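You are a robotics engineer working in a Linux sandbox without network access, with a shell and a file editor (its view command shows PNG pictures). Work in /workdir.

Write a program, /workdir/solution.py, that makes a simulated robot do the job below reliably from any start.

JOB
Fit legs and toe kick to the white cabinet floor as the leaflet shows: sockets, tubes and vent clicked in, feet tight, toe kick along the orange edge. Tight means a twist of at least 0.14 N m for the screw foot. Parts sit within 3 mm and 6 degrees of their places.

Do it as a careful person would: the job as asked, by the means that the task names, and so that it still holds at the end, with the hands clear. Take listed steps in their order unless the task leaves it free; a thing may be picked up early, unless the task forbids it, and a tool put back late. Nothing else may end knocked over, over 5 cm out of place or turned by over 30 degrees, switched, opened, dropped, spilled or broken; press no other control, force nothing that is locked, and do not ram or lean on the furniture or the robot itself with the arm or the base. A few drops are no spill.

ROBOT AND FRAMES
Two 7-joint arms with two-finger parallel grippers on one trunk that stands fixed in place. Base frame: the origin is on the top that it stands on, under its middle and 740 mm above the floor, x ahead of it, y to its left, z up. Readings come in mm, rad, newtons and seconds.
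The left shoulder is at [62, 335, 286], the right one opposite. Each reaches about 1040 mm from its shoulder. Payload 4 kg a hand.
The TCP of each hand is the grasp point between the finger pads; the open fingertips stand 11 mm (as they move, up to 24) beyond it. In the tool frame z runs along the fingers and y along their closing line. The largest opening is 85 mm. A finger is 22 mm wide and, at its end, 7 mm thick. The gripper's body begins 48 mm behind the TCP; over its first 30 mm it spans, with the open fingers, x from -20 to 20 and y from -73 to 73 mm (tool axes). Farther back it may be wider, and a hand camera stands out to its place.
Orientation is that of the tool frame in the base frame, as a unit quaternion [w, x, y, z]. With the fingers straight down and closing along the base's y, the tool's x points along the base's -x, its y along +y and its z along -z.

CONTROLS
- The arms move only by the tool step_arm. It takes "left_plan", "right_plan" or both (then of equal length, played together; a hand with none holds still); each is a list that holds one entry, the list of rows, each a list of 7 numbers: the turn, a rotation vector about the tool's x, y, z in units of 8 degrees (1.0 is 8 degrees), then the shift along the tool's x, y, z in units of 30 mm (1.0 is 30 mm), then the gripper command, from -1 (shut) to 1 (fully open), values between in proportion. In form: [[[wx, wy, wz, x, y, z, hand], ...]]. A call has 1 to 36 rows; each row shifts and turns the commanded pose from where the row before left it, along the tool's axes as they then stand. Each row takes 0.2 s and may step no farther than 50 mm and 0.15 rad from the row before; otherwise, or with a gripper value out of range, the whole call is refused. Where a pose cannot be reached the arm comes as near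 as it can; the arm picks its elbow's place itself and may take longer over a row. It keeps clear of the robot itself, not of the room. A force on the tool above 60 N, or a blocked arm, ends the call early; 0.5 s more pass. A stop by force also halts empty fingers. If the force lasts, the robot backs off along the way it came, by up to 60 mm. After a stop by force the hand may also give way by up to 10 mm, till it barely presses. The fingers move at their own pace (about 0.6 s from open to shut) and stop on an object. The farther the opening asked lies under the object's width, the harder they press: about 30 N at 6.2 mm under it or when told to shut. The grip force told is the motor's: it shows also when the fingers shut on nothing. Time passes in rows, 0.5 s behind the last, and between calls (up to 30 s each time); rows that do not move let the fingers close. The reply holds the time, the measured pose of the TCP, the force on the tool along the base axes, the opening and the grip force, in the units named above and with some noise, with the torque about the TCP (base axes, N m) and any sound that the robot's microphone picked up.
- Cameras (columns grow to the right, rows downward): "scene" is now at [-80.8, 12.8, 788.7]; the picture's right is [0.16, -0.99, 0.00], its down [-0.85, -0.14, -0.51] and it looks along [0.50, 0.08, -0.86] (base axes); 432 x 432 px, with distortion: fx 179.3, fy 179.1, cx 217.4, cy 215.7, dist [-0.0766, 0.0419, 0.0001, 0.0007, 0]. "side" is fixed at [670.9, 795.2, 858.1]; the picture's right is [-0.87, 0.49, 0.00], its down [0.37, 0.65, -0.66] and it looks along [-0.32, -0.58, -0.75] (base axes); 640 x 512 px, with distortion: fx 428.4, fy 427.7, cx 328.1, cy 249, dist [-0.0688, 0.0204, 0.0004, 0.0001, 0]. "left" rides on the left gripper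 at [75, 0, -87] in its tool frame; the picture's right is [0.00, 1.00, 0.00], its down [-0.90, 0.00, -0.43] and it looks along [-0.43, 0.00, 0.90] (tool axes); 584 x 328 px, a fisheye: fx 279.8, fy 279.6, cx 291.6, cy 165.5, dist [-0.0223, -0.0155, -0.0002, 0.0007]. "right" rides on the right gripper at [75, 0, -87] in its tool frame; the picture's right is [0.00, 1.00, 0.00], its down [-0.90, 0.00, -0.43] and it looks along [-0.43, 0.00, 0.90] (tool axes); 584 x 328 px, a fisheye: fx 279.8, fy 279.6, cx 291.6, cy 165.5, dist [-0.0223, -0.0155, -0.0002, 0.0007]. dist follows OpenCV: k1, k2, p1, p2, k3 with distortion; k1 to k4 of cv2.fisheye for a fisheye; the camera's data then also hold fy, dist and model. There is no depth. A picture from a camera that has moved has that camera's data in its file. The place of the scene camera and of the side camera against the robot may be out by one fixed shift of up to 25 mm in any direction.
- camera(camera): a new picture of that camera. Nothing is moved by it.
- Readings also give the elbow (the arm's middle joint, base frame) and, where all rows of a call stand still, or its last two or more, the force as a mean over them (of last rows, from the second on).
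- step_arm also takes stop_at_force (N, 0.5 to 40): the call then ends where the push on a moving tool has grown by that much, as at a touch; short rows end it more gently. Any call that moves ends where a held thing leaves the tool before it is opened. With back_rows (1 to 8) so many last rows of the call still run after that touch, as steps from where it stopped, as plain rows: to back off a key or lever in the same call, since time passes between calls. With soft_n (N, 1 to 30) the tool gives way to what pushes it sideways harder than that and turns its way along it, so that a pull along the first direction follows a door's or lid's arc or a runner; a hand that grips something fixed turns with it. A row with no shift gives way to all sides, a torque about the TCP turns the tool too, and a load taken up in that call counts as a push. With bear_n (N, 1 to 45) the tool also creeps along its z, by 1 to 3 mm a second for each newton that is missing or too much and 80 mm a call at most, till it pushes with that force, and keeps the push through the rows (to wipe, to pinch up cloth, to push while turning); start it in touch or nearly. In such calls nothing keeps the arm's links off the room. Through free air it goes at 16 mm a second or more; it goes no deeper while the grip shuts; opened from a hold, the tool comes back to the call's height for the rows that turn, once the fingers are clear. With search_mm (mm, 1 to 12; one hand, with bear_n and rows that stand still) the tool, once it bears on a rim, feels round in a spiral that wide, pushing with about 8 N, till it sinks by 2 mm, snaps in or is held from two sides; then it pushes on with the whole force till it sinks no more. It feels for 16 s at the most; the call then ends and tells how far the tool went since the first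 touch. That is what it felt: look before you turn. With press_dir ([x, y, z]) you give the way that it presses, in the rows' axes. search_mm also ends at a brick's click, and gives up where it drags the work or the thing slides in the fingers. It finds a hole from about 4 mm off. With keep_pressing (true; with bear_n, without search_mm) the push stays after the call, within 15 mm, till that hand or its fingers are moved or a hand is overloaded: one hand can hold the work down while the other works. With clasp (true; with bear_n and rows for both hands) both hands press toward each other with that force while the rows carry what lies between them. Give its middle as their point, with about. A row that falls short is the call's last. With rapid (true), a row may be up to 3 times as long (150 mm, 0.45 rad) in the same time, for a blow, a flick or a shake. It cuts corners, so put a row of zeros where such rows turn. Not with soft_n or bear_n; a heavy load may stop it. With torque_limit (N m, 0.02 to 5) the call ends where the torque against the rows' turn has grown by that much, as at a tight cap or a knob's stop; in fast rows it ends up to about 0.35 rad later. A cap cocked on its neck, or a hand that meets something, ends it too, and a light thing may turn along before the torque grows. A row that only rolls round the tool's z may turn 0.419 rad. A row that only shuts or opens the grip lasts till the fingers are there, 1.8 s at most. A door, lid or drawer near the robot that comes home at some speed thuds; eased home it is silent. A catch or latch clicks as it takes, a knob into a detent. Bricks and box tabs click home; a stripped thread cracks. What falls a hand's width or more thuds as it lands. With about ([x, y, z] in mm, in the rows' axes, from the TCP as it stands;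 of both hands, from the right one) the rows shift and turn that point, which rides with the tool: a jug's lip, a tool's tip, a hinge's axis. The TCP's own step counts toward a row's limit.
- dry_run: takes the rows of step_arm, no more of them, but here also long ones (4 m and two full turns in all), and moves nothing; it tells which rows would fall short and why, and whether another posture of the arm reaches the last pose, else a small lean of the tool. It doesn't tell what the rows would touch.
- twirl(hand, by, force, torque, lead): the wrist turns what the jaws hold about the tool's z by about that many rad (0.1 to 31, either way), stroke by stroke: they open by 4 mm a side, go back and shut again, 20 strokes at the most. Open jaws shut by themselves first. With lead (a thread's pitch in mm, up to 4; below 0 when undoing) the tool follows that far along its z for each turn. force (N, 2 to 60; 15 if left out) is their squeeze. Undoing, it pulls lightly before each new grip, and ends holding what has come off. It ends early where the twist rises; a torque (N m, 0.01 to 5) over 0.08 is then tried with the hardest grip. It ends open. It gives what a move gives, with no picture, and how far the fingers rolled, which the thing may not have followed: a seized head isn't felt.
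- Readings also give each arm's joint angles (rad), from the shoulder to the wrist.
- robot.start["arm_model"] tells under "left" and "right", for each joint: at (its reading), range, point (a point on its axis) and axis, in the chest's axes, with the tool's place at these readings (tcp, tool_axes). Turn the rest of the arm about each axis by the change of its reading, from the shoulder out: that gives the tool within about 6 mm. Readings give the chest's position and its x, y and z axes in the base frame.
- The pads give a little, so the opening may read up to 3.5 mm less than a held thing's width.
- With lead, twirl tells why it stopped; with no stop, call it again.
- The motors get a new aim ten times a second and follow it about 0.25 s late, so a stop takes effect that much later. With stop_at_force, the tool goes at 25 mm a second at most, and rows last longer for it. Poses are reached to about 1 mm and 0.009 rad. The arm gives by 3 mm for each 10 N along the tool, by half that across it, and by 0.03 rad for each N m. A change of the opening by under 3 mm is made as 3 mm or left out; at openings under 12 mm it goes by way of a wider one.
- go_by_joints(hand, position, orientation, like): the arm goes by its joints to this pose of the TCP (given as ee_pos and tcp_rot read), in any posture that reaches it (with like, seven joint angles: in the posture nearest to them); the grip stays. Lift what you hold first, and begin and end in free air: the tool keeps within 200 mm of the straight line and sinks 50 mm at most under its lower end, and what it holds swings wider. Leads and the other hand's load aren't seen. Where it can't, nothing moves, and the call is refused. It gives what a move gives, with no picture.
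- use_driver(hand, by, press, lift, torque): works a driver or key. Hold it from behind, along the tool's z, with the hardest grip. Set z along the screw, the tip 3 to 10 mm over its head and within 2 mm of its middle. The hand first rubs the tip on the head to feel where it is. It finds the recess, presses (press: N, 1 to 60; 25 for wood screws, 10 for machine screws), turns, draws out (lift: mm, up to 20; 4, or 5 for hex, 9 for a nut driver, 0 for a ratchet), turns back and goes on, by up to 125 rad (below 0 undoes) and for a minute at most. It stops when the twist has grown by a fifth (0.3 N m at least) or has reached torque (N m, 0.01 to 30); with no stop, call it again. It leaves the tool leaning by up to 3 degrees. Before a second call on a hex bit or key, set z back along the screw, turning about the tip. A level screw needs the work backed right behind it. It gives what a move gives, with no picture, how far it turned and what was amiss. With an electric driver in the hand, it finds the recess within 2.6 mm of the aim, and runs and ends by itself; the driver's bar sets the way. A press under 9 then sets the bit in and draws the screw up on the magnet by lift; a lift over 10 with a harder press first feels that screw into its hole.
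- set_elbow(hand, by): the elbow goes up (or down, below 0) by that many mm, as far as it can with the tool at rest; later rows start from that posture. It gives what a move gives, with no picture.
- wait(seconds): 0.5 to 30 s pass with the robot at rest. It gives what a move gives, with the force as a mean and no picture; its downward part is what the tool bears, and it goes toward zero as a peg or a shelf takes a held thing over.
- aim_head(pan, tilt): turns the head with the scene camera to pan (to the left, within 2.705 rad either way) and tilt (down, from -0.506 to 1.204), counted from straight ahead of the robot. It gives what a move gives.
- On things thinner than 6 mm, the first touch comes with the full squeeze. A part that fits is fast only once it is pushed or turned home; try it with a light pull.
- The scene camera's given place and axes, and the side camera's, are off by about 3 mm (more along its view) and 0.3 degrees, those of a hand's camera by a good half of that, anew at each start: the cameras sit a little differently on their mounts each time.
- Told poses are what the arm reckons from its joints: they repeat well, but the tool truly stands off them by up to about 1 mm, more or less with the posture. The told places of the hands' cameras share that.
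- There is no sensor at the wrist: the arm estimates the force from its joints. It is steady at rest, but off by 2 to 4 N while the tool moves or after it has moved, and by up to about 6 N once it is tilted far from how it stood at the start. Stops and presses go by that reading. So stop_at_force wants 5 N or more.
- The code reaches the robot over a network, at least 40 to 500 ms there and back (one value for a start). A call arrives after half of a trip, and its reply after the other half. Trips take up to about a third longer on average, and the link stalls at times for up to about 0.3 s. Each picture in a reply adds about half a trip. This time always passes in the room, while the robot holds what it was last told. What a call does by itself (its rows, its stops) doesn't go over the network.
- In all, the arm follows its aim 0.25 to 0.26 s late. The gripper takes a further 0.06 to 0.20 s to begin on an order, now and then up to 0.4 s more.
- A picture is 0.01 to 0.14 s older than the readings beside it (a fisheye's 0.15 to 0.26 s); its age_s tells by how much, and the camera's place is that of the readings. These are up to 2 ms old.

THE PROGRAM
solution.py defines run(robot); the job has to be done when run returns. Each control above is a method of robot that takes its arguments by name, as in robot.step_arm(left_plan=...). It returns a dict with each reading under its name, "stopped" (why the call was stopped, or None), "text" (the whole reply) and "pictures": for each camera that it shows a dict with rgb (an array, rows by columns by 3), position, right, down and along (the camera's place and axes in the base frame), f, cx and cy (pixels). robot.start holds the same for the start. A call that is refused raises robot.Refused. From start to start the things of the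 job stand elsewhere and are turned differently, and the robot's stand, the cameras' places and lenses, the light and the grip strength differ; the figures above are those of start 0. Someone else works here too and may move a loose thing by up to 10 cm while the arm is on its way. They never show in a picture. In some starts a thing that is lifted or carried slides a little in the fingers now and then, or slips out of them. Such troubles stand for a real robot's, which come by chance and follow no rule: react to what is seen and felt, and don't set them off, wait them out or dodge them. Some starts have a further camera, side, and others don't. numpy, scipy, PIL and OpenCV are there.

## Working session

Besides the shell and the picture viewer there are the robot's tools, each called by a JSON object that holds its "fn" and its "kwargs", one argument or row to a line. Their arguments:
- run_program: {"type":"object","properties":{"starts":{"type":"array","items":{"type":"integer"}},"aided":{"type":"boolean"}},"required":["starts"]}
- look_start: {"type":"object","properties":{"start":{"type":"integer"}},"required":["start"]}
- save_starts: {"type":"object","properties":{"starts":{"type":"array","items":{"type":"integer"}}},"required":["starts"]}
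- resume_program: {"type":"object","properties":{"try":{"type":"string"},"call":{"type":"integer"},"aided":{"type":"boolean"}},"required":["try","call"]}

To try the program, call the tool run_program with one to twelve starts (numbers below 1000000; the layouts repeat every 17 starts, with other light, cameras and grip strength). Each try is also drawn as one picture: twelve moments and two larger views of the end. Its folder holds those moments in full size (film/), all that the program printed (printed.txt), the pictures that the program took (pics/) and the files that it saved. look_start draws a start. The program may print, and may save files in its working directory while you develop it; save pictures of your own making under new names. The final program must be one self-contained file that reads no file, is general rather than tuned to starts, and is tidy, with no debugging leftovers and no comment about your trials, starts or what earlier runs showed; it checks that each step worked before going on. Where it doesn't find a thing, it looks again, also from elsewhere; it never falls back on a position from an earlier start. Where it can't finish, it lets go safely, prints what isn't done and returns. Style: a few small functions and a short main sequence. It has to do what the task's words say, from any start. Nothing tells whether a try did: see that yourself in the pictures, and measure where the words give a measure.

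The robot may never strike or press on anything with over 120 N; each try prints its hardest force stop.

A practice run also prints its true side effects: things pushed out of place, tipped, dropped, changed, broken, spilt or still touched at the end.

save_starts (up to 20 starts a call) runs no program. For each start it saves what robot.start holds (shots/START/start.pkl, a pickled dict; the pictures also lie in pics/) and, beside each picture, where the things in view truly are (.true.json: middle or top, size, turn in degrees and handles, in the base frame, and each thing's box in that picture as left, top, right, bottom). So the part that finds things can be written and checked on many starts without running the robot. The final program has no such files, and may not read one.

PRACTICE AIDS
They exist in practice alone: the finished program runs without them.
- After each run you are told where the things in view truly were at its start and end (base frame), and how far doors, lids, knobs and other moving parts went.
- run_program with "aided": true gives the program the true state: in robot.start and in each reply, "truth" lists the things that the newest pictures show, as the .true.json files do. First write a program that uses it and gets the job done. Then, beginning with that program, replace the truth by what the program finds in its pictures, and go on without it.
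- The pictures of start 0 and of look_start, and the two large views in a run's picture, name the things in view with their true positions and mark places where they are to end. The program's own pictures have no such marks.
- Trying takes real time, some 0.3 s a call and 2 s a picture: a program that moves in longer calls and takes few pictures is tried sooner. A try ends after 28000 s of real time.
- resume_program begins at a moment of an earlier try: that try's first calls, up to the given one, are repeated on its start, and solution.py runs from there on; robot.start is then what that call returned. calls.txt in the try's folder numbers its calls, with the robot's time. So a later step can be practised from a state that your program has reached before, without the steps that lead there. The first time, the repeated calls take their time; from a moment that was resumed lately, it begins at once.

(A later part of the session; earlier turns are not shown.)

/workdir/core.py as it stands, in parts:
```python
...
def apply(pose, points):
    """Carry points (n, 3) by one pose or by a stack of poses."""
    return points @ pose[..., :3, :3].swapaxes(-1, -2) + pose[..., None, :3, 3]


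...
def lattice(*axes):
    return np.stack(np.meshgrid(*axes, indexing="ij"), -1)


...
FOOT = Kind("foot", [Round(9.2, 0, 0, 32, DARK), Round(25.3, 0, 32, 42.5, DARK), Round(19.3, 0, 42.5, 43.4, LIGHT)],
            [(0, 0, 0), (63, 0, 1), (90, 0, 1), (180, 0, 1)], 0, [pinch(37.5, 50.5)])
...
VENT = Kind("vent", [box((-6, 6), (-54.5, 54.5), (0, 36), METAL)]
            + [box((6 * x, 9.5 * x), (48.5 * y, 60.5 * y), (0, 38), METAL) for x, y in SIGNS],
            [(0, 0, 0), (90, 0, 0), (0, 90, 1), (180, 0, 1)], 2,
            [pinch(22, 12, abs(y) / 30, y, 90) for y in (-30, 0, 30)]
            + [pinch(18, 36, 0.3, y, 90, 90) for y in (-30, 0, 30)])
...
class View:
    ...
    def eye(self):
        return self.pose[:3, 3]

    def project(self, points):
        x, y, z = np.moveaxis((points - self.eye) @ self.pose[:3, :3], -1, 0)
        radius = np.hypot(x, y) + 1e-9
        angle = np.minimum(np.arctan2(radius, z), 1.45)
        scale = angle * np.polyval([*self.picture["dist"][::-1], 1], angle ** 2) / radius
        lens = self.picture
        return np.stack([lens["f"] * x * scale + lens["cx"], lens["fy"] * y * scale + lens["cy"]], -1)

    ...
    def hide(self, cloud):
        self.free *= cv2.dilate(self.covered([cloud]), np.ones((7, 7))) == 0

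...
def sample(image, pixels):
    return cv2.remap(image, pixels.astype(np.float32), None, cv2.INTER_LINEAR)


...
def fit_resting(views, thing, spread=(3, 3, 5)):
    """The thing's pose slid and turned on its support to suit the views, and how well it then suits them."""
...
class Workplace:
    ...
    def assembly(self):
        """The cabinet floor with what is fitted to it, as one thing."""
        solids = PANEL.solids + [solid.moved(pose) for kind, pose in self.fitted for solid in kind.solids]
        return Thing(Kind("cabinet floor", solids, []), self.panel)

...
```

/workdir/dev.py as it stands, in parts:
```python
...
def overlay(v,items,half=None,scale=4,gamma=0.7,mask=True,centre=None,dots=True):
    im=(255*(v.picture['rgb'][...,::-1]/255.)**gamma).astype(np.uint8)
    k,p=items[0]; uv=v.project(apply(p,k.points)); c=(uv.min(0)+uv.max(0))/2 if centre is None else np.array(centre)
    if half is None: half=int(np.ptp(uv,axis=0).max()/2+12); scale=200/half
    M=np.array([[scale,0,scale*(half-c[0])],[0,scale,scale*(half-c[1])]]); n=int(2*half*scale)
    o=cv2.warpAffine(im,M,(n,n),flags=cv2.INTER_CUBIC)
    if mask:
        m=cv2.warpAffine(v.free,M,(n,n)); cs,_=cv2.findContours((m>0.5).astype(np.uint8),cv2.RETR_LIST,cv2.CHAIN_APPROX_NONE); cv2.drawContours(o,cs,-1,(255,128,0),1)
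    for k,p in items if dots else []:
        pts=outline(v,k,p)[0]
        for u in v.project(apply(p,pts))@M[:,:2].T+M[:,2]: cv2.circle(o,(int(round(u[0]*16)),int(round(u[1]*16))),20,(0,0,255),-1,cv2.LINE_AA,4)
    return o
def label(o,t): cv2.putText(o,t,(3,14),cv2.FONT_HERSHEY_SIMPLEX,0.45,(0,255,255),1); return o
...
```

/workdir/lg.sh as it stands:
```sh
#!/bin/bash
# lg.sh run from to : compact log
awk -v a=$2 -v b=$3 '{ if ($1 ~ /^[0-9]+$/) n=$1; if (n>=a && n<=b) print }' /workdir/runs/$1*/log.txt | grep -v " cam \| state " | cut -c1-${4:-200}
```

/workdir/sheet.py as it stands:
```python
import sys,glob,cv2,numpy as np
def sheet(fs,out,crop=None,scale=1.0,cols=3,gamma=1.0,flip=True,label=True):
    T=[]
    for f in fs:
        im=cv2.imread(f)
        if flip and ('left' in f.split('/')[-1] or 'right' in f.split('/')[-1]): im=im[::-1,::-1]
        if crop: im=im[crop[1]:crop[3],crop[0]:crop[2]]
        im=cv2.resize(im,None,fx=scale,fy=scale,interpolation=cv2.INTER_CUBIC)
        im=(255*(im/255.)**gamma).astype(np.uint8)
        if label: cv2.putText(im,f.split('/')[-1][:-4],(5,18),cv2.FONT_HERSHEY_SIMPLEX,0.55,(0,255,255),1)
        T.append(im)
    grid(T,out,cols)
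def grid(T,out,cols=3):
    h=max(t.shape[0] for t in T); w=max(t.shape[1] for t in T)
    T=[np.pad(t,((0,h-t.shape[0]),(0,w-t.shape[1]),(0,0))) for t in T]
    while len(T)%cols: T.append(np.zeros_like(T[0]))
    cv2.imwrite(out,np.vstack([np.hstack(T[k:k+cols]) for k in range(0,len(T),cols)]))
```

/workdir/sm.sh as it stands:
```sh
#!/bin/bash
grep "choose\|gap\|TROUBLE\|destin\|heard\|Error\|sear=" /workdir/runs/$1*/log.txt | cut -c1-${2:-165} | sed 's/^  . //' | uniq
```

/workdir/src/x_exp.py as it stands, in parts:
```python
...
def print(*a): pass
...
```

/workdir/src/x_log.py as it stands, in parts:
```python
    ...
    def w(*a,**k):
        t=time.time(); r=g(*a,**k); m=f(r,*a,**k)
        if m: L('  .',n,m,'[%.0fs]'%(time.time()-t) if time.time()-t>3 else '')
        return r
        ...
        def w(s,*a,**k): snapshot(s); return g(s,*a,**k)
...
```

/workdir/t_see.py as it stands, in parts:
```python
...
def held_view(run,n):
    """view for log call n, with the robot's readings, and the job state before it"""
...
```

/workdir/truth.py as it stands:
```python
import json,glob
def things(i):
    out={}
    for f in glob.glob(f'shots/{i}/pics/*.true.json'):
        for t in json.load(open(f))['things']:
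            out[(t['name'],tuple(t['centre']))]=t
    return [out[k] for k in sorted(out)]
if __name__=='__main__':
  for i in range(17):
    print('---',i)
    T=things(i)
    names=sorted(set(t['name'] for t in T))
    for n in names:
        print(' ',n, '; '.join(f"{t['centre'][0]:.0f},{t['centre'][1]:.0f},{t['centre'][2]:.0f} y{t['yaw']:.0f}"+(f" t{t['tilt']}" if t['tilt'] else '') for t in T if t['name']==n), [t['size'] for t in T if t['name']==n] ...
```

{"fn": "resume_program", "kwargs": {
  "try": "017_start0",
  "call": 343,
  "aided": true
}}

```text
start 0: the program ran to its end; ended at 2253 s after 436 calls; force stops 0; side effects: none; picture: runs/019_start0/film.png
truly, at the start (base frame, mm): cabinet floor middle [350.0, 147.0, 9.0], turned -82.0 degrees; toe kick clip middle [420.0, 456.0, 14.0], turned 112.0 degrees; toe kick clip middle [396.0, 645.0, 14.0], turned -13.0 degrees; toe kick board middle [515.0, -170.0, 50.0], turned -90.0 degrees; leg socket middle [137.0, 174.0, 19.0], turned -8.0 degrees; leg tube middle [265.0, -236.0, 15.0], turned -38.0 degrees; screw foot middle [138.0, -153.0, 22.0], turned 24.0 degrees; leg socket middle [136.0, 435.0, 19.0], turned 111.0 degrees; leg tube middle [136.0, 81.0, 15.0], turned -136.0 degrees; screw foot middle [211.0, -371.0, 22.0], turned -49.0 degrees; leg socket middle [162.0, 335.0, 19.0], turned 75.0 degrees; leg tube middle [244.0, -116.0, 15.0], turned 134.0 degrees; screw foot middle [369.0, -283.0, 22.0], turned -63.0 degrees; leg socket middle [257.0, 416.0, 19.0], turned 129.0 degrees; leg tube middle [311.0, -140.0, 15.0], turned 79.0 degrees; screw foot middle [364.0, -384.0, 22.0], turned -57.0 degrees
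truly, at the end (base frame, mm): cabinet floor middle [356.0, 144.0, 9.0], turned -86.0 degrees; toe kick clip middle [298.0, 15.0, 32.0], turned -86.0 degrees; toe kick clip middle [278.0, 264.0, 32.0], turned -86.0 degrees; toe kick board middle [259.0, 140.0, 66.0], turned -86.0 degrees; leg socket middle [307.0, 15.0, 26.0], turned -86.0 degrees; leg tube middle [405.0, 273.0, 62.0], turned -116.0 degrees; screw foot middle [288.0, 264.0, 93.0], turned -174.0 degrees; leg socket middle [425.0, 24.0, 26.0], turned -86.0 degrees; leg tube middle [288.0, 264.0, 62.0], turned -101.0 degrees; screw foot middle [405.0, 273.0, 93.0], turned 18.0 degrees; leg socket middle [288.0, 264.0, 26.0], turned 94.0 degrees; leg tube middle [308.0, 14.0, 62.0], turned -130.0 degrees; screw foot middle [308.0, 14.0, 93.0], turned -27.0 degrees; leg socket middle [405.0, 273.0, 26.0], turned 94.0 degrees; leg tube middle [425.0, 24.0, 62.0], turned 108.0 degrees; screw foot middle [425.0, 24.0, 93.0], turned -37.0 degrees
```

```bash
cd /workdir; ./lg.sh 019 344 352 150; ./sm.sh 019 200 | sed 's/stopp:row 8 (.*two sides//' | awk '!s[substr($0,1,45)]++' | head -90; grep -m3 twir runs/019*/log.txt | cut -c1-420
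```

```text
344 836 go_b r (238.5,-147.7,148.7) F(-1,-1,0) w30.8  
345 go_by_joints REFUSED it found no way there; nothing moved (1.18,1.17,0.00,0.89,0.74,1.85,-2.39)
346 842 go_b r (354.3,-18.8,157.7) F(-0,0,0) w30.8  
347 847 go_b r (427.0,44.0,147.0) F(0,-1,1) w30.8  
  . fit_held 0.72 d(0.9,-0.7,0.9)(-0.0,-0.1,-0.0) tube(433.4,31.6,132.5) yaw-64.0 up1.00 T(0.4,-0.4,-0.5) y115.0 t0 
  . fit_resting 0.64 d(-0.4,-0.3,0.0) cabinet floor(350.8,143.5,9.0) yaw11.4 up1.00 T(0.8,0.5,0.0) y-78.0 t0 
  . fit_resting 0.63 d(-1.0,-0.6,-0.0) cabinet floor(350.3,143.3,9.0) yaw11.7 up1.00 T(0.3,0.3,0.0) y-78.0 t0 
350 853 step r (428.5,43.8,99.2) F(-0,-0,2) w30.8 stop=9 
351 856 step r (428.2,43.9,77.4) F(-2,0,6) w30.8 stop=9 
352 859 step r (428.0,44.5,76.1) F(-8,-2,23) w30.8 bear=22 heard:snap
  . gap snap (-0.1,-0.0,-0.8) clicks 1
destination tube(432.7,32.2,62.0) yaw-64.2 up1.00 final=True q(1.2,1.2,0.0,0.9,0.7,1.9,-2.4) 
352 859 step r (428.0,44.5,76.1) F(-8,-2,23) w30.8 bear=22 heard:snap
gap snap (-0.1,-0.0,-0.8) clicks 1
gap after tube(433.4,32.7,62.0) yaw11.4 up1.00 T(-0.6,-0.3,0.0) y115.0 t0
choose 0.3 right foot(370.0,-283.5,21.7) yaw0.0 up1.00 T(1.0,-0.5,-0.3) y-63.0 t0 fit=True w50 toolz(-0.00,0.00,-1.00) hold(0,0,49) 
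destination foot(317.7,9.3,89.2) yaw41.4 up1.00 final=True q(0.9,0.4,0.0,1.8,-0.0,1.0,-1.5) 
gap in (-0.1,0.1,12.5) clicks 1
gap twirl (-1.4,0.5,8.1) clicks 1
gap  T(-0.2,0.2,-6.8) y10.0 t0 None
gap twirl (-1.3,-0.1,5.6) clicks 1
gap  T(-0.2,0.2,-3.8) y-19.0 t0 None
gap twirl (-1.5,0.5,6.0) clicks 1
gap  T(1.8,-0.8,-3.8) y-23.0 t1 None
gap twirl (-1.8,1.0,6.6) clicks 1
gap  T(3.8,-0.8,-3.8) y-24.0 t1 None
gap after foot(318.8,8.2,89.2) yaw11.8 up1.00 T(3.8,-0.8,-3.8) y-24.0 t1
choose 0.3 right foot(364.4,-384.9,21.7) yaw0.0 up1.00 T(0.4,-0.9,-0.3) y-57.0 t0 fit=True w50 toolz(-0.00,0.00,-1.00) hold(0,0,49) 
destination foot(434.3,32.3,89.2) yaw26.8 up1.00 final=True q(0.8,0.6,-0.0,1.4,-0.0,1.1,-1.3) 
destination foot(431.1,25.1,89.2) yaw22.7 up1.00 final=True q(0.8,0.6,-0.0,1.4,-0.0,1.1,-1.4) 
gap in (-0.5,0.5,12.7) clicks 1
gap twirl (-0.6,0.1,8.6) clicks 1
gap  T(-0.3,-0.1,-6.8) y-3.0 t1 None
gap twirl (-0.9,0.1,7.4) clicks 1
gap  T(-0.3,-1.1,-3.8) y-31.0 t0 None
gap twirl (-1.0,0.0,7.8) clicks 1
gap  T(1.7,-0.1,-3.8) y-35.0 t0 None
gap twirl (-1.0,-0.1,8.1) clicks 1
gap  T(3.7,0.9,-3.8) y-37.0 t0 None
gap after foot(430.7,24.9,89.2) yaw7.7 up1.00 T(3.7,0.9,-3.8) y-37.0 t0
choose 0.6 left foot(138.1,-152.8,21.7) yaw0.0 up1.00 T(0.1,0.2,-0.3) y24.0 t0 fit=True w50 toolz(0.00,-0.00,-1.00) hold(0,0,49) 
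destination foot(397.3,272.7,89.2) yaw67.7 up1.00 final=True q(0.2,0.2,0.0,2.0,0.0,0.9,2.6) 
destination foot(404.5,272.9,89.2) yaw65.1 up1.00 final=True q(0.2,0.3,0.0,2.0,0.0,0.9,2.6) 
  !! TROUBLE the cabinet floor is not where it was
491 1378 go_b l (379.1,159.3,326.9) F(2,1,-1) w0.0 dq(0.1,0.2,-0.0,-0.6,-0.3,0.9,-0.1)  stopp:stopped (left): the held thing left the tool heard:thud
  !! TROUBLE the arm stopped on its way: stopped (left hand): the held thing left the tool; the commanded pose is now the measured one
choose 2.1 left foot(210.9,-371.8,21.7) yaw0.0 up1.00 T(-0.1,-0.8,-0.3) y-49.0 t0 fit=False w50 toolz(-0.22,-0.13,-0.97) hold(3,2,49) [5s]
destination foot(160.0,-94.0,21.7) yaw-45.0 up1.00 final=False q(1.2,0.6,0.0,1.7,-0.3,1.0,2.4) 
gap after foot(426.7,23.9,89.2) yaw5.1 up1.00 T(-0.3,-0.1,-3.8) y-37.0 t0
choose 0.0 left foot(160.0,-94.0,21.7) yaw-45.0 up1.00 T(-1.0,0.0,-0.3) y-94.0 t0 fit=True w50 toolz(0.00,-0.00,-1.00) hold(0,-0,49) 
gap in (0.6,-0.2,12.8) clicks 1
gap twirl (-0.3,-0.4,7.9) clicks 1
gap  T(-0.2,-0.1,-6.8) y50.0 t1 None
gap twirl (-0.4,-0.4,4.9) clicks 1
gap  T(-0.2,-1.1,-3.8) y22.0 t0 None
gap twirl (-0.3,-0.2,5.1) clicks 1
gap  T(-0.2,-1.1,-3.8) y18.0 t0 None
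gap twirl (-0.0,0.8,5.6) clicks 1
gap after foot(404.8,272.9,89.2) yaw5.0 up1.00 T(-0.2,-1.1,-3.8) y18.0 t0
choose 4.2 left foot(514.4,406.8,18.0) yaw107.6 up0.45 T(-0.6,-1.2,0.0) y108.0 t63 fit=False w50 toolz(0.41,-0.47,-0.78) hold(-8,5,54) 
destination foot(150.0,90.0,21.7) yaw150.0 up1.00 final=False q(0.6,0.7,-0.8,1.9,0.3,1.2,2.6) 
choose 0.6 right foot(150.0,90.0,21.7) yaw150.0 up1.00 T(1.0,0.0,-0.3) y150.0 t0 fit=True w50 toolz(-0.00,-0.00,-1.00) hold(0,-0,49) 
destination foot(287.3,262.6,89.2) yaw-175.0 up1.00 final=True q(1.2,0.9,0.0,0.9,-0.0,1.4,0.7) 
gap in (0.2,0.3,13.3) clicks 1
gap twirl (-1.3,1.1,8.5) clicks 1
gap  T(0.7,-0.7,-6.8) y-143.0 t0 None
gap twirl (-1.0,0.5,6.9) clicks 1
gap  T(0.7,-0.7,-3.8) y-171.0 t0 None
gap twirl (-0.7,0.6,7.2) clicks 1
gap  T(0.7,-0.7,-3.8) y-174.0 t0 None
gap twirl (-0.0,0.9,7.9) clicks 1
gap  T(-0.3,-0.7,-3.8) y-174.0 t0 None
gap after foot(287.7,263.3,89.2) yaw5.0 up1.00 T(-0.3,-0.7,-3.8) y-174.0 t0
choose 0.1 right toe kick(515.6,-170.2,49.9) yaw0.1 up1.00 T(0.6,-0.2,-0.1) y-90.0 t0 fit=True w12 toolz(-0.00,0.00,-1.00) hold(0,0,53) 
destination toe kick(260.3,135.4,65.7) yaw5.0 up1.00 final=True q(1.2,0.6,-0.0,1.5,-0.0,1.0,-2.6) 
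gap in (-0.2,0.6,0.7) clicks 1
gap press10 (-0.1,0.9,0.7) clicks 1
gap press20 (0.4,1.9,0.6) clicks 1
gap press30 (0.6,3.4,-0.9) clicks 1
gap after toe kick(259.2,136.4,65.7) yaw4.4 up1.00 T(0.2,-3.6,-0.3) y-86.0 t0
choose 9.3 left vent(564.4,500.9,9.5) yaw-87.4 up0.00 fit=False w36 toolz(0.26,0.01,-0.97) hold(-18,-35,18) 
destination vent(160.0,-94.0,9.5) yaw5.4 up0.00 final=False q(1.4,0.8,-0.0,1.4,0.1,1.2,0.2) 
choose 6.7 right vent(160.0,-94.0,9.5) yaw5.4 up0.00 fit=False w36 toolz(-0.00,-0.71,-0.71) hold(-15,15,18) 
destination vent(160.0,-94.0,60.5) yaw180.0 up0.00 final=False q(0.6,0.6,0.0,2.0,-0.4,1.3,-0.3) 
choose 1.2 right vent(160.0,-94.0,60.5) yaw180.0 up0.00 fit=True w12 toolz(0.00,-0.87,-0.50) hold(0,7,35) 
  !! TROUBLE no way to grasp a vent
  !! TROUBLE a vent could not be fitted
375 966 twir r (318.5,8.0,124.8) F(-1,0,0) w74.4 by=12 forc=20 torq=0.2 lead=2.5 finge:12.008 strok:6
  . gap twirl (-1.4,0.5,8.1) clicks 1
378 1009 twir r (318.9,8.1,122.3) F(0,-0,-0) w74.4 by=12 forc=20 torq=0.2 lead=2.5 stopp:the twist at the wrist rose to the torque asked for finge:6.615 strok:5
```

View /workdir/runs/019_start0/film.png

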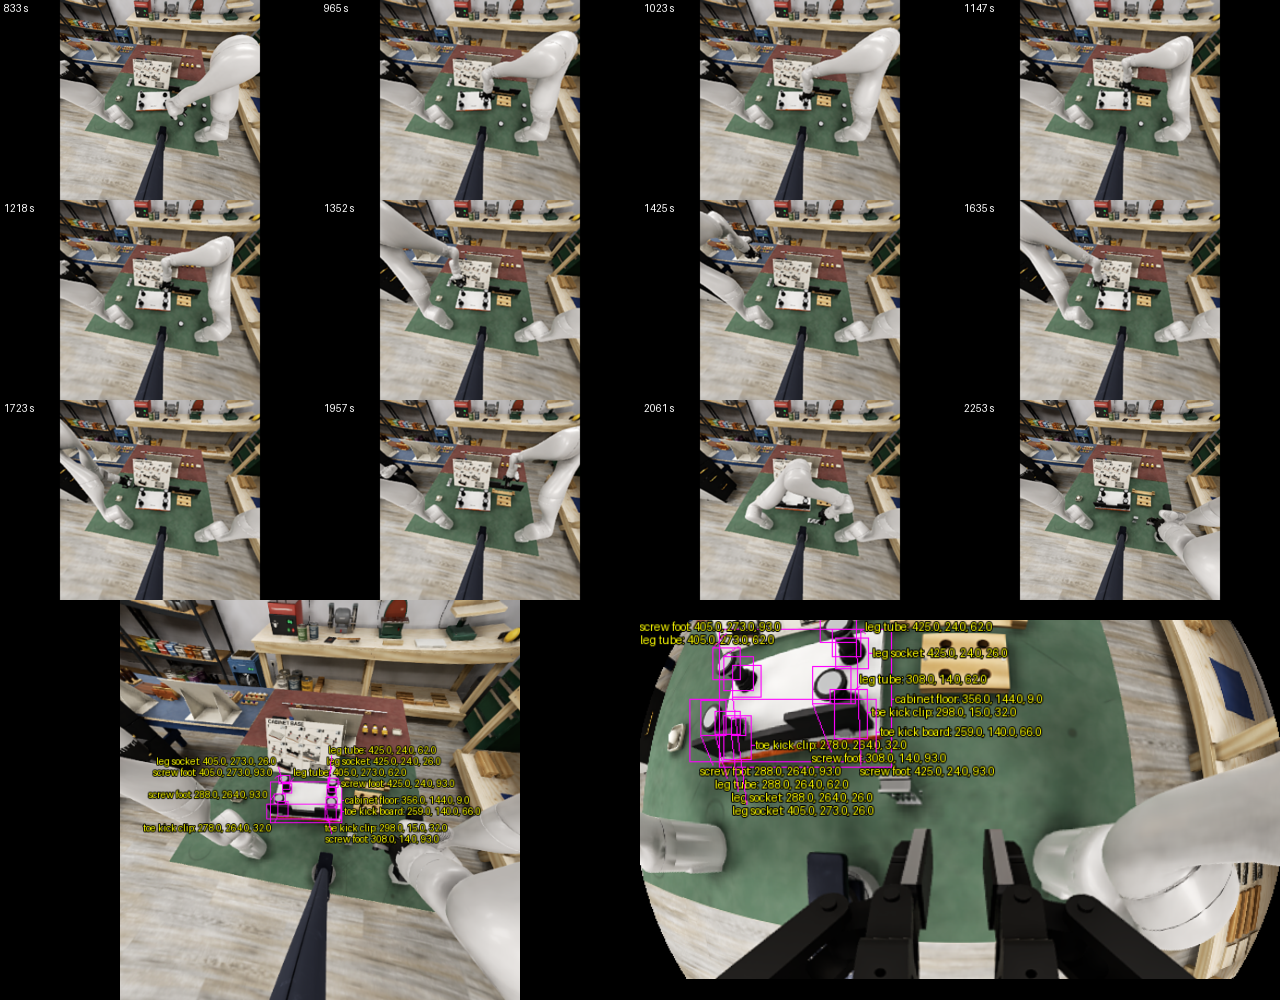

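```bash
cd /workdir; ./lg.sh 019 478 492 150; awk '/choose 9.3/{f=1} f' runs/019*/log.txt | grep -v " state \| find " | cut -c1-150 | head -64 | grep -v "go_b\|step"; grep " cam " runs/019*/log.txt | tail -32 | awk '{printf "%s ",$1}'
```

```text
  . find cabinet floor  
  !! TROUBLE the cabinet floor is not where it was
  . destination foot(404.5,272.9,89.2) yaw65.1 up1.00 final=True q(0.2,0.3,0.0,2.0,0.0,0.9,2.6) 
479 1352 go_b l (405.2,273.0,187.2) F(-0,-0,-1) w50.4  
  . fit_held 0.87 d(-0.6,-1.1,-0.0)(0.0,-0.0,-0.0) foot(405.0,271.9,159.3) yaw65.4 up1.00 T(0.0,-0.1,0.3) y89.0 t1 
  . fit_resting 0.35 d(0.0,-0.2,-0.0) cabinet floor(356.9,143.0,9.0) yaw5.1 up1.00 T(0.9,-1.0,0.0) y-85.0 t0 
  . fit_resting 0.35 d(0.0,-0.2,-0.0) cabinet floor(356.9,143.0,9.0) yaw5.1 up1.00 T(0.9,-1.0,0.0) y-85.0 t0 
482 1359 go_b l (370.9,147.6,356.2) F(0,1,-2) w50.4  
  . find cabinet floor  
  !! TROUBLE the cabinet floor is not where it was
  . destination foot(404.5,272.9,89.2) yaw65.1 up1.00 final=True q(0.2,0.3,0.0,2.0,0.0,0.9,2.6) 
485 1366 go_b l (405.7,273.6,187.2) F(2,-0,-0) w50.4  
  . fit_held 0.87 d(-0.4,-1.1,0.0)(-0.0,0.0,-0.0) foot(405.5,272.4,159.3) yaw65.2 up1.00 T(0.5,-0.6,-0.7) y89.0 t1 
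  . fit_resting 0.34 d(0.2,-0.2,-0.0) cabinet floor(357.1,143.0,9.0) yaw5.1 up1.00 T(1.1,-1.0,0.0) y-85.0 t0 
  . fit_resting 0.34 d(0.3,-0.2,-0.0) cabinet floor(357.1,143.0,9.0) yaw5.1 up1.00 T(1.1,-1.0,0.0) y-85.0 t0 
488 1373 go_b l (371.2,148.5,356.1) F(1,1,-2) w50.4  
  . find cabinet floor  
  !! TROUBLE the cabinet floor is not where it was
  . destination foot(404.5,272.9,89.2) yaw65.1 up1.00 final=True q(0.2,0.3,0.0,2.0,0.0,0.9,2.6) 
491 1378 go_b l (379.1,159.3,326.9) F(2,1,-1) w0.0 dq(0.1,0.2,-0.0,-0.6,-0.3,0.9,-0.1)  stopp:stopped (left): the held thing left the tool heard:thud
  !! TROUBLE the arm stopped on its way: stopped (left hand): the held thing left the tool; the commanded pose is now the measured one
492 1380 step l (378.9,158.7,327.4) F(2,1,-1) w60.4  
  . choose 9.3 left vent(564.4,500.9,9.5) yaw-87.4 up0.00 fit=False w36 toolz(0.26,0.01,-0.97) hold(-18,-35,18) 
682 cam left
  . fit_resting 0.72 d(-0.0,-0.5,0.0) vent(564.3,500.4,9.5) yaw-87.5 up0.00 
687 cam left
  . fit_held 0.52 d(-0.1,-0.1,-0.0)(-0.0,-0.0,0.0) vent(563.6,501.0,78.8) yaw84.3 up-0.00 
  . destination vent(160.0,-94.0,9.5) yaw5.4 up0.00 final=False q(1.4,0.8,-0.0,1.4,0.1,1.2,0.2) 
693 cam left
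  . fit_held 0.55 d(1.0,-0.7,-0.1)(0.0,0.0,0.0) vent(160.9,-95.1,79.4) yaw-76.9 up0.00 
699 cam left
  . gap after toe kick(259.2,136.4,65.7) yaw4.4 up1.00 T(0.2,-3.6,-0.3) y-86.0 t0
  . choose 6.7 right vent(160.0,-94.0,9.5) yaw5.4 up0.00 fit=False w36 toolz(-0.00,-0.71,-0.71) hold(-15,15,18) 
708 cam right
  . fit_resting 0.64 d(-0.0,-1.6,0.0) vent(160.0,-95.7,9.5) yaw5.3 up0.00 
713 cam right
  . fit_held 0.47 d(-0.0,0.8,-0.0)(-0.0,0.1,-0.0) vent(159.3,-96.1,79.0) yaw-90.0 up0.00 
  . destination vent(160.0,-94.0,60.5) yaw180.0 up0.00 final=False q(0.6,0.6,0.0,2.0,-0.4,1.3,-0.3) 
720 cam right
  . fit_held 0.74 d(0.4,0.2,-0.2)(0.0,0.1,0.0) vent(160.7,-93.9,130.3) yaw-179.9 up0.00 
726 cam right
  . gap after toe kick(259.2,136.4,65.7) yaw4.4 up1.00 T(0.2,-3.6,-0.3) y-86.0 t0
  . choose 1.2 right vent(160.0,-94.0,60.5) yaw180.0 up0.00 fit=True w12 toolz(0.00,-0.87,-0.50) hold(0,7,35) 
732 cam right
  . fit_resting 0.41 d(-0.9,-0.5,0.0) vent(159.1,-94.5,60.5) yaw-179.8 up0.00 
639 642 645 649 654 659 664 667 676 682 687 693 699 708 713 720 726 732 737 740 745 748 751 754 757 760 764 767 770 773 776 779 
```

```bash
cd /workdir; awk '/^732 cam/{f=1} f' runs/019*/log.txt | grep "  \. \|!!" | grep -v state | cut -c1-150 | head -8; python3 - <<'E'
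from t_see import *
T=[]
for n in (682,687,708,720,732):
    v,j=held_view('019',n); g=j.grasp or (v.after.grasp if n in(687,) else None)
    P=v.tool@inv(g.hold) if g else [t for t in j.loose if t.kind is VENT][0].pose
    T.append(label(overlay(v,[(VENT,P)],mask=False,dots=n==732),str(n)))
v,j=held_view('019',481); A=j.assembly(); v.hide(apply(v.tool@inv(j.grasp.hold),FOOT.points)); T.append(overlay(v,[(A.kind,A.pose)],half=200,scale=1,centre=(292,200)))
grid(T,'v/a.png',3)
E
```

```text
  . fit_resting 0.41 d(-0.9,-0.5,0.0) vent(159.1,-94.5,60.5) yaw-179.8 up0.00 
  . find vent 0.96(159,-94,0) 0.59(337,-195,10) 0.52(336,-195,-10) 0.50(266,16,0) 0.49(166,-90,10) 0.49(336,-154,-10) 0.48(3,72,0) 
  . find vent 0.86(400,-239,0) 0.78(445,-195,0) 0.73(445,-164,0) 0.73(-61,148,10) 0.71(-61,179,10) 0.69(-61,208,10) 
  . take_stock vent(401,-239,10) 
  !! TROUBLE no way to grasp a vent
  !! TROUBLE no way to grasp a vent
  !! TROUBLE no way to grasp a vent
  !! TROUBLE no way to grasp a ventTraceback (most recent call last):
  File "<stdin>", line 7, in <module>
  File "/workdir/dev.py", line 17, in overlay
    o=cv2.warpAffine(im,M,(n,n),flags=cv2.INTER_CUBIC)
cv2.error: OpenCV(4.12.0) /io/opencv/modules/imgproc/src/imgwarp.cpp:2729: error: (-215:Assertion failed) (M0.type() == CV_32F || M0.type() == CV_64F) && M0.rows == 2 && M0.cols == 3 in function 'warpAffine'
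```

View /workdir/v/a.png

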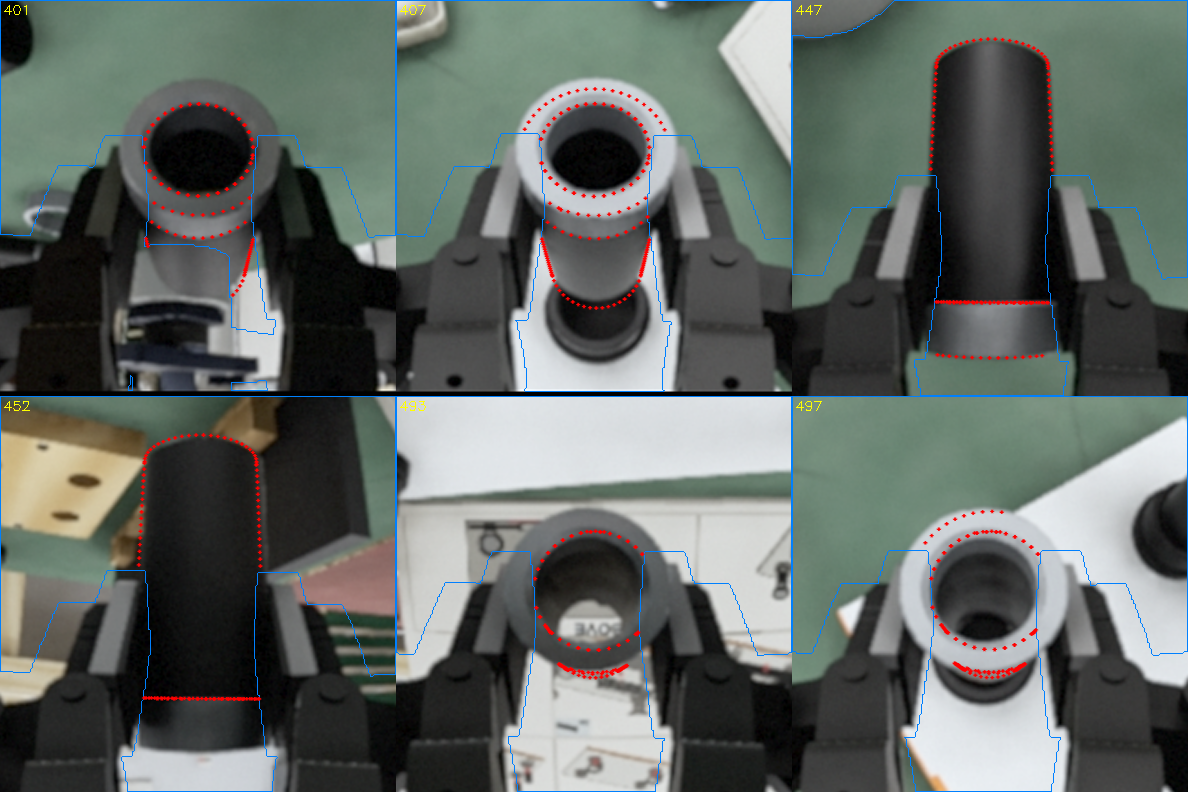

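```bash
cd /workdir; sed -i 's/M=np.array(\[\[scale,0,scale\*(half-c\[0\])\],\[0,scale,scale\*(half-c\[1\])\]\])/M=np.array([[scale,0,scale*(half-c[0])],[0,scale,scale*(half-c[1])]],float)/' dev.py; python3 - <<'E'
from t_see import *
T=[]
for n in (682,687,708,720,732):
    v,j=held_view('019',n); g=j.grasp or (v.after.grasp if n in(687,) else None)
    P=v.tool@inv(g.hold) if g else [t for t in j.loose if t.kind is VENT][0].pose
    T.append(label(overlay(v,[(VENT,P)],mask=False,dots=n==732),str(n)))
v,j=held_view('019',481); A=j.assembly(); v.hide(apply(v.tool@inv(j.grasp.hold),FOOT.points)); T.append(overlay(v,[(A.kind,A.pose)],half=200,scale=1,centre=(292,200)))
grid(T,'v/a.png',3)
E
```

```text
(no output)
```

View /workdir/v/a.png

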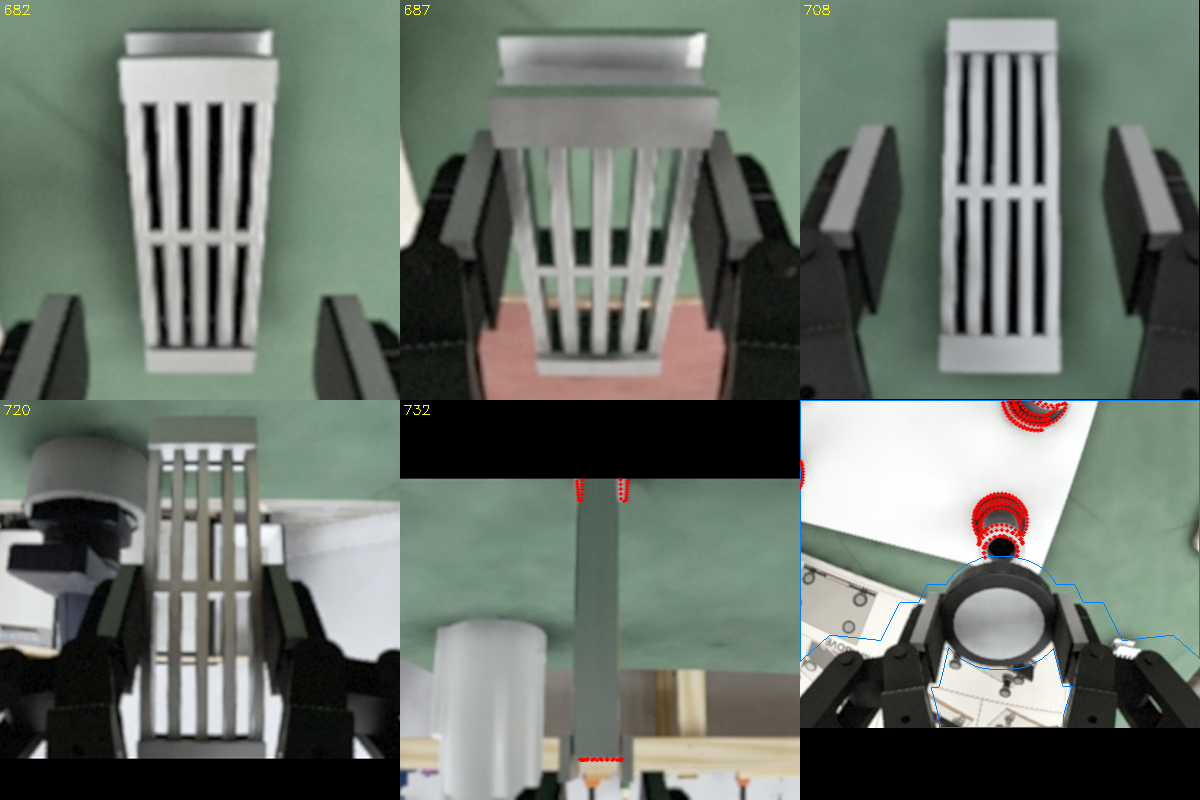

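```bash
cd /workdir; python3 - <<'E'
from t_see import *
T=[]
for n in (682,708):
    v,j=held_view('019',n); t=[t for t in j.loose if t.kind is VENT][0]; P,sh=fit_resting([v],t); up=np.sign(P[2,0])
    for x in (6,9.5):
        s=8; c=lattice([x*up],np.arange(-68,68,1/s),np.arange(-6,44,1/s))[0].transpose(1,0,2)
        im=sample(v.picture['rgb'],v.project(apply(P,c.reshape(-1,3)).reshape(c.shape)))[...,::-1].copy()
        L=im[...,1].astype(float)
        def edges(p,o):
            g=np.gradient(cv2.GaussianBlur(p[None],(0,0),2)[0]); a=abs(g); return [round((i/s+o)*1,1)*1 for i in range(1,len(p)-1) if a[i]>a[i-1] and a[i]>=a[i+1] and a[i]>0.25*a.max()]
        col=lambda a,b:L[:,int((a+68)*s):int((b+68)*s)].mean(1)
        if x==6: print(n,'eye',apply(inv(P),v.eye[None])[0].round(),'z',edges(col(-30,-10),-6),edges(col(10,30),-6),'y',edges(L[int(20.5*s):int(21.5*s)].mean(0),-68))
        else: print(n,'flange z',edges(col(-58,-51),-6),edges(col(51,58),-6),'y',edges(L[int(20*s):int(22*s)].mean(0),-68))
        if x==9.5: T.append(im)
grid(T,'v/a.png',1)
E
```

```text
682 eye [-153. -129.   18.] z [-0.1, 4.4, 8.1, 12.8, 16.9, 21.1, 25.0, 29.8, 33.5, 38.1] [-0.1, 4.4, 8.1, 12.6, 16.8, 21.4, 24.8, 29.8, 33.4, 38.0] y [-65.6, -58.8, -46.0, -3.4, 2.1, 52.1]
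682 flange z [-0.1, 38.2] [0.1, 38.2] y [-67.1, -60.5, -48.0, -6.4, -1.0, 48.1]
708 eye [-197.   24.   17.] z [-0.4, 4.2, 7.9, 12.6, 16.4, 21.2, 25.1, 30.0, 33.6, 38.4] [-0.2, 4.4, 8.4, 12.8, 16.6, 21.5, 25.1, 29.9, 33.6, 38.2] y [-62.4, -49.5, -2.2, 2.4, 48.2, 61.6]
708 flange z [0.0, 38.2] [-0.1, 38.4] y [-60.9, -48.2, -1.8, 2.8, 47.9, 60.9]
```

View /workdir/v/a.png

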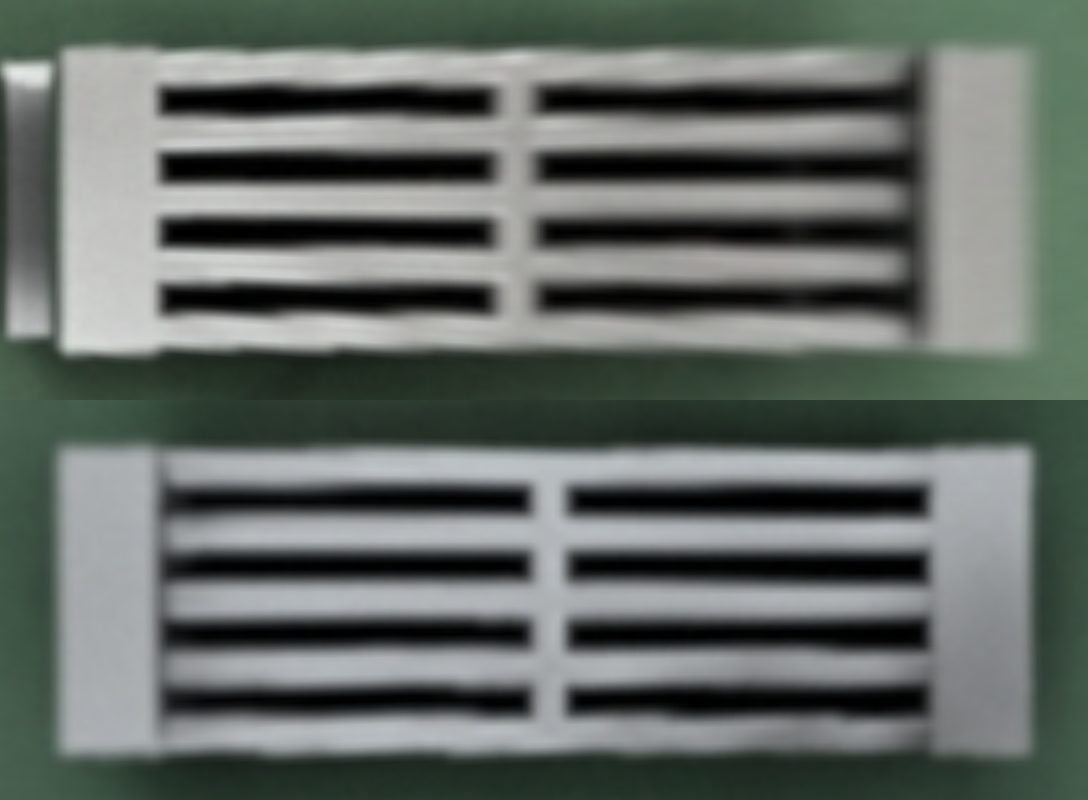

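```bash
cd /workdir; grep -ho "{[^{}]*vent[^{}]*}" shots/*/pics/*.true.json | cut -c1-170 | sort -u | head -8; python3 - <<'E'
from t_see import *
T=[]
for n,c in ((682,None),(687,None)):
    v,j=held_view('019',n); g=v.after.grasp if n==687 else None
    P=v.tool@inv(g.hold) if g else [t for t in j.loose if t.kind is VENT][0].pose
    T.append(overlay(v,[(VENT,P)],mask=False,dots=False,half=65 if g else 40,scale=300/(65 if g else 40),centre=v.project(apply(P,np.array([[0,-57,19.]])))[0],gamma=1)[150:450])
grid(T,'v/a.png',2)
E
ls runs/00[2-9]*/pics/*.png | wc -l; ls v; ls runs/004*/pics | grep png | head -20 | tr '\n' ' '
```

```text
{"name": "air vent", "centre": [485.0, 290.0, 19.0], "size": [121.0, 19.0, 38.0], "yaw": -90.0, "tilt": 0, "foot_top_z": [0.0, 38.0], "box": [165, 166, 190, 177]}
{"name": "air vent", "centre": [485.0, 290.0, 19.0], "size": [121.0, 19.0, 38.0], "yaw": -90.0, "tilt": 0, "foot_top_z": [0.0, 38.0], "box": [234, 173, 275, 205]}
{"name": "air vent", "centre": [485.0, 290.0, 19.0], "size": [121.0, 19.0, 38.0], "yaw": -90.0, "tilt": 0, "foot_top_z": [0.0, 38.0], "box": [412, 58, 496, 87]}
{"name": "air vent", "centre": [485.0, 290.0, 19.0], "size": [121.0, 19.0, 38.0], "yaw": -90.0, "tilt": 0, "foot_top_z": [0.0, 38.0], "box": [552, 116, 582, 134]}
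92
a.png
a0.png
a12.png
a6.png
b.png
cal0.pkl
sides0.png
sides1.png
sides2.png
000_left.png 000_right.png 000_scene.png 000_side.png 008_left.png 013_left.png 018_right.png 020_right.png 023_right.png 025_right.png 028_right.png 030_right.png 033_right.png 035_right.png 038_right.png 
```

View /workdir/v/a.png

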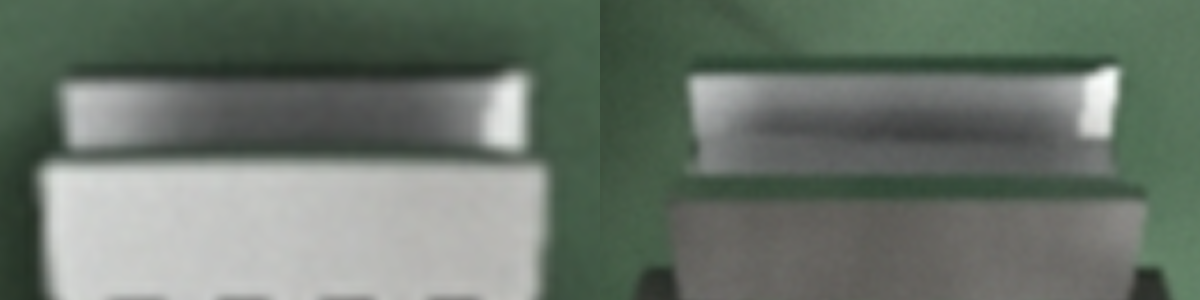

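```bash
cd /workdir; python3 - <<'E'
import re,glob,numpy as np
for f in sorted(glob.glob('runs/01[5-9]*/log.txt')):
    for l in open(f):
        m=re.match(r'\d+ \d+ step (\w) \((.*?)\) F\((.*?)\) w([\d.]+) bear=(22|32|30)',l)
        if m:
            p=np.array(eval(m[2])); F=np.array(eval(m[3]),float); r=p[:2]-[62,335 if m[1]=='l' else -335]; d=np.linalg.norm(r); r/=d
            print('%s w%s d%d rad %.2f tan %.2f |'%(m[1],m[4][:2],d,F[:2]@r/F[2],(F[1]*r[0]-F[0]*r[1])/F[2]),end=' ')
E
echo; python3 - <<'E'
import sys; sys.path.insert(0,'/workdir')
from truth import things
for i in range(17):
    T=things(i); p=[t for t in T if t['name']=='cabinet floor'][0]; print(i,p['centre'][:2],p['yaw'],'V' if any('vent' in t['name'] for t in T) else '',end=' | ')
E
```

```text
l w42 d334 rad -0.27 tan -0.32 | r w42 d424 rad -0.26 tan -0.13 | r w42 d631 rad -0.44 tan -0.06 | l w42 d477 rad -0.16 tan -0.02 | l w42 d477 rad -0.18 tan 0.01 | l w30 d416 rad -0.14 tan 0.05 | r w30 d676 rad -0.47 tan 0.01 | r w30 d616 rad -0.43 tan -0.02 | l w30 d416 rad -0.13 tan -0.02 | r w30 d678 rad -0.57 tan 0.01 | r w30 d680 rad -0.50 tan 0.01 | r w30 d525 rad -0.34 tan 0.01 | l w30 d417 rad -0.12 tan -0.09 | r w30 d679 rad -0.39 tan -0.05 | r w30 d613 rad -0.46 tan -0.07 | r w30 d527 rad -0.30 tan 0.19 | r w12 d512 rad -0.26 tan -0.03 | 
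0 [350.0, 147.0] -82.0  | 1 [274.0, 170.0] -90.0  | 2 [338.0, -10.0] -87.0  | 3 [341.0, -185.0] -90.0  | 4 [274.0, 170.0] -90.0  | 5 [324.0, 20.0] -90.0  | 6 [324.0, 20.0] -90.0  | 7 [340.0, 110.0] -89.0 V | 8 [322.0, -75.0] -90.0  | 9 [333.0, 155.0] -87.0  | 10 [315.0, 148.0] -88.0  | 11 [324.0, 120.0] -90.0  | 12 [237.0, 15.0] -96.0  | 13 [274.0, 170.0] -90.0  | 14 [324.0, 120.0] -90.0  | 15 [253.0, -40.0] -93.0  | 16 [293.0, -211.0] -94.0  | 
```

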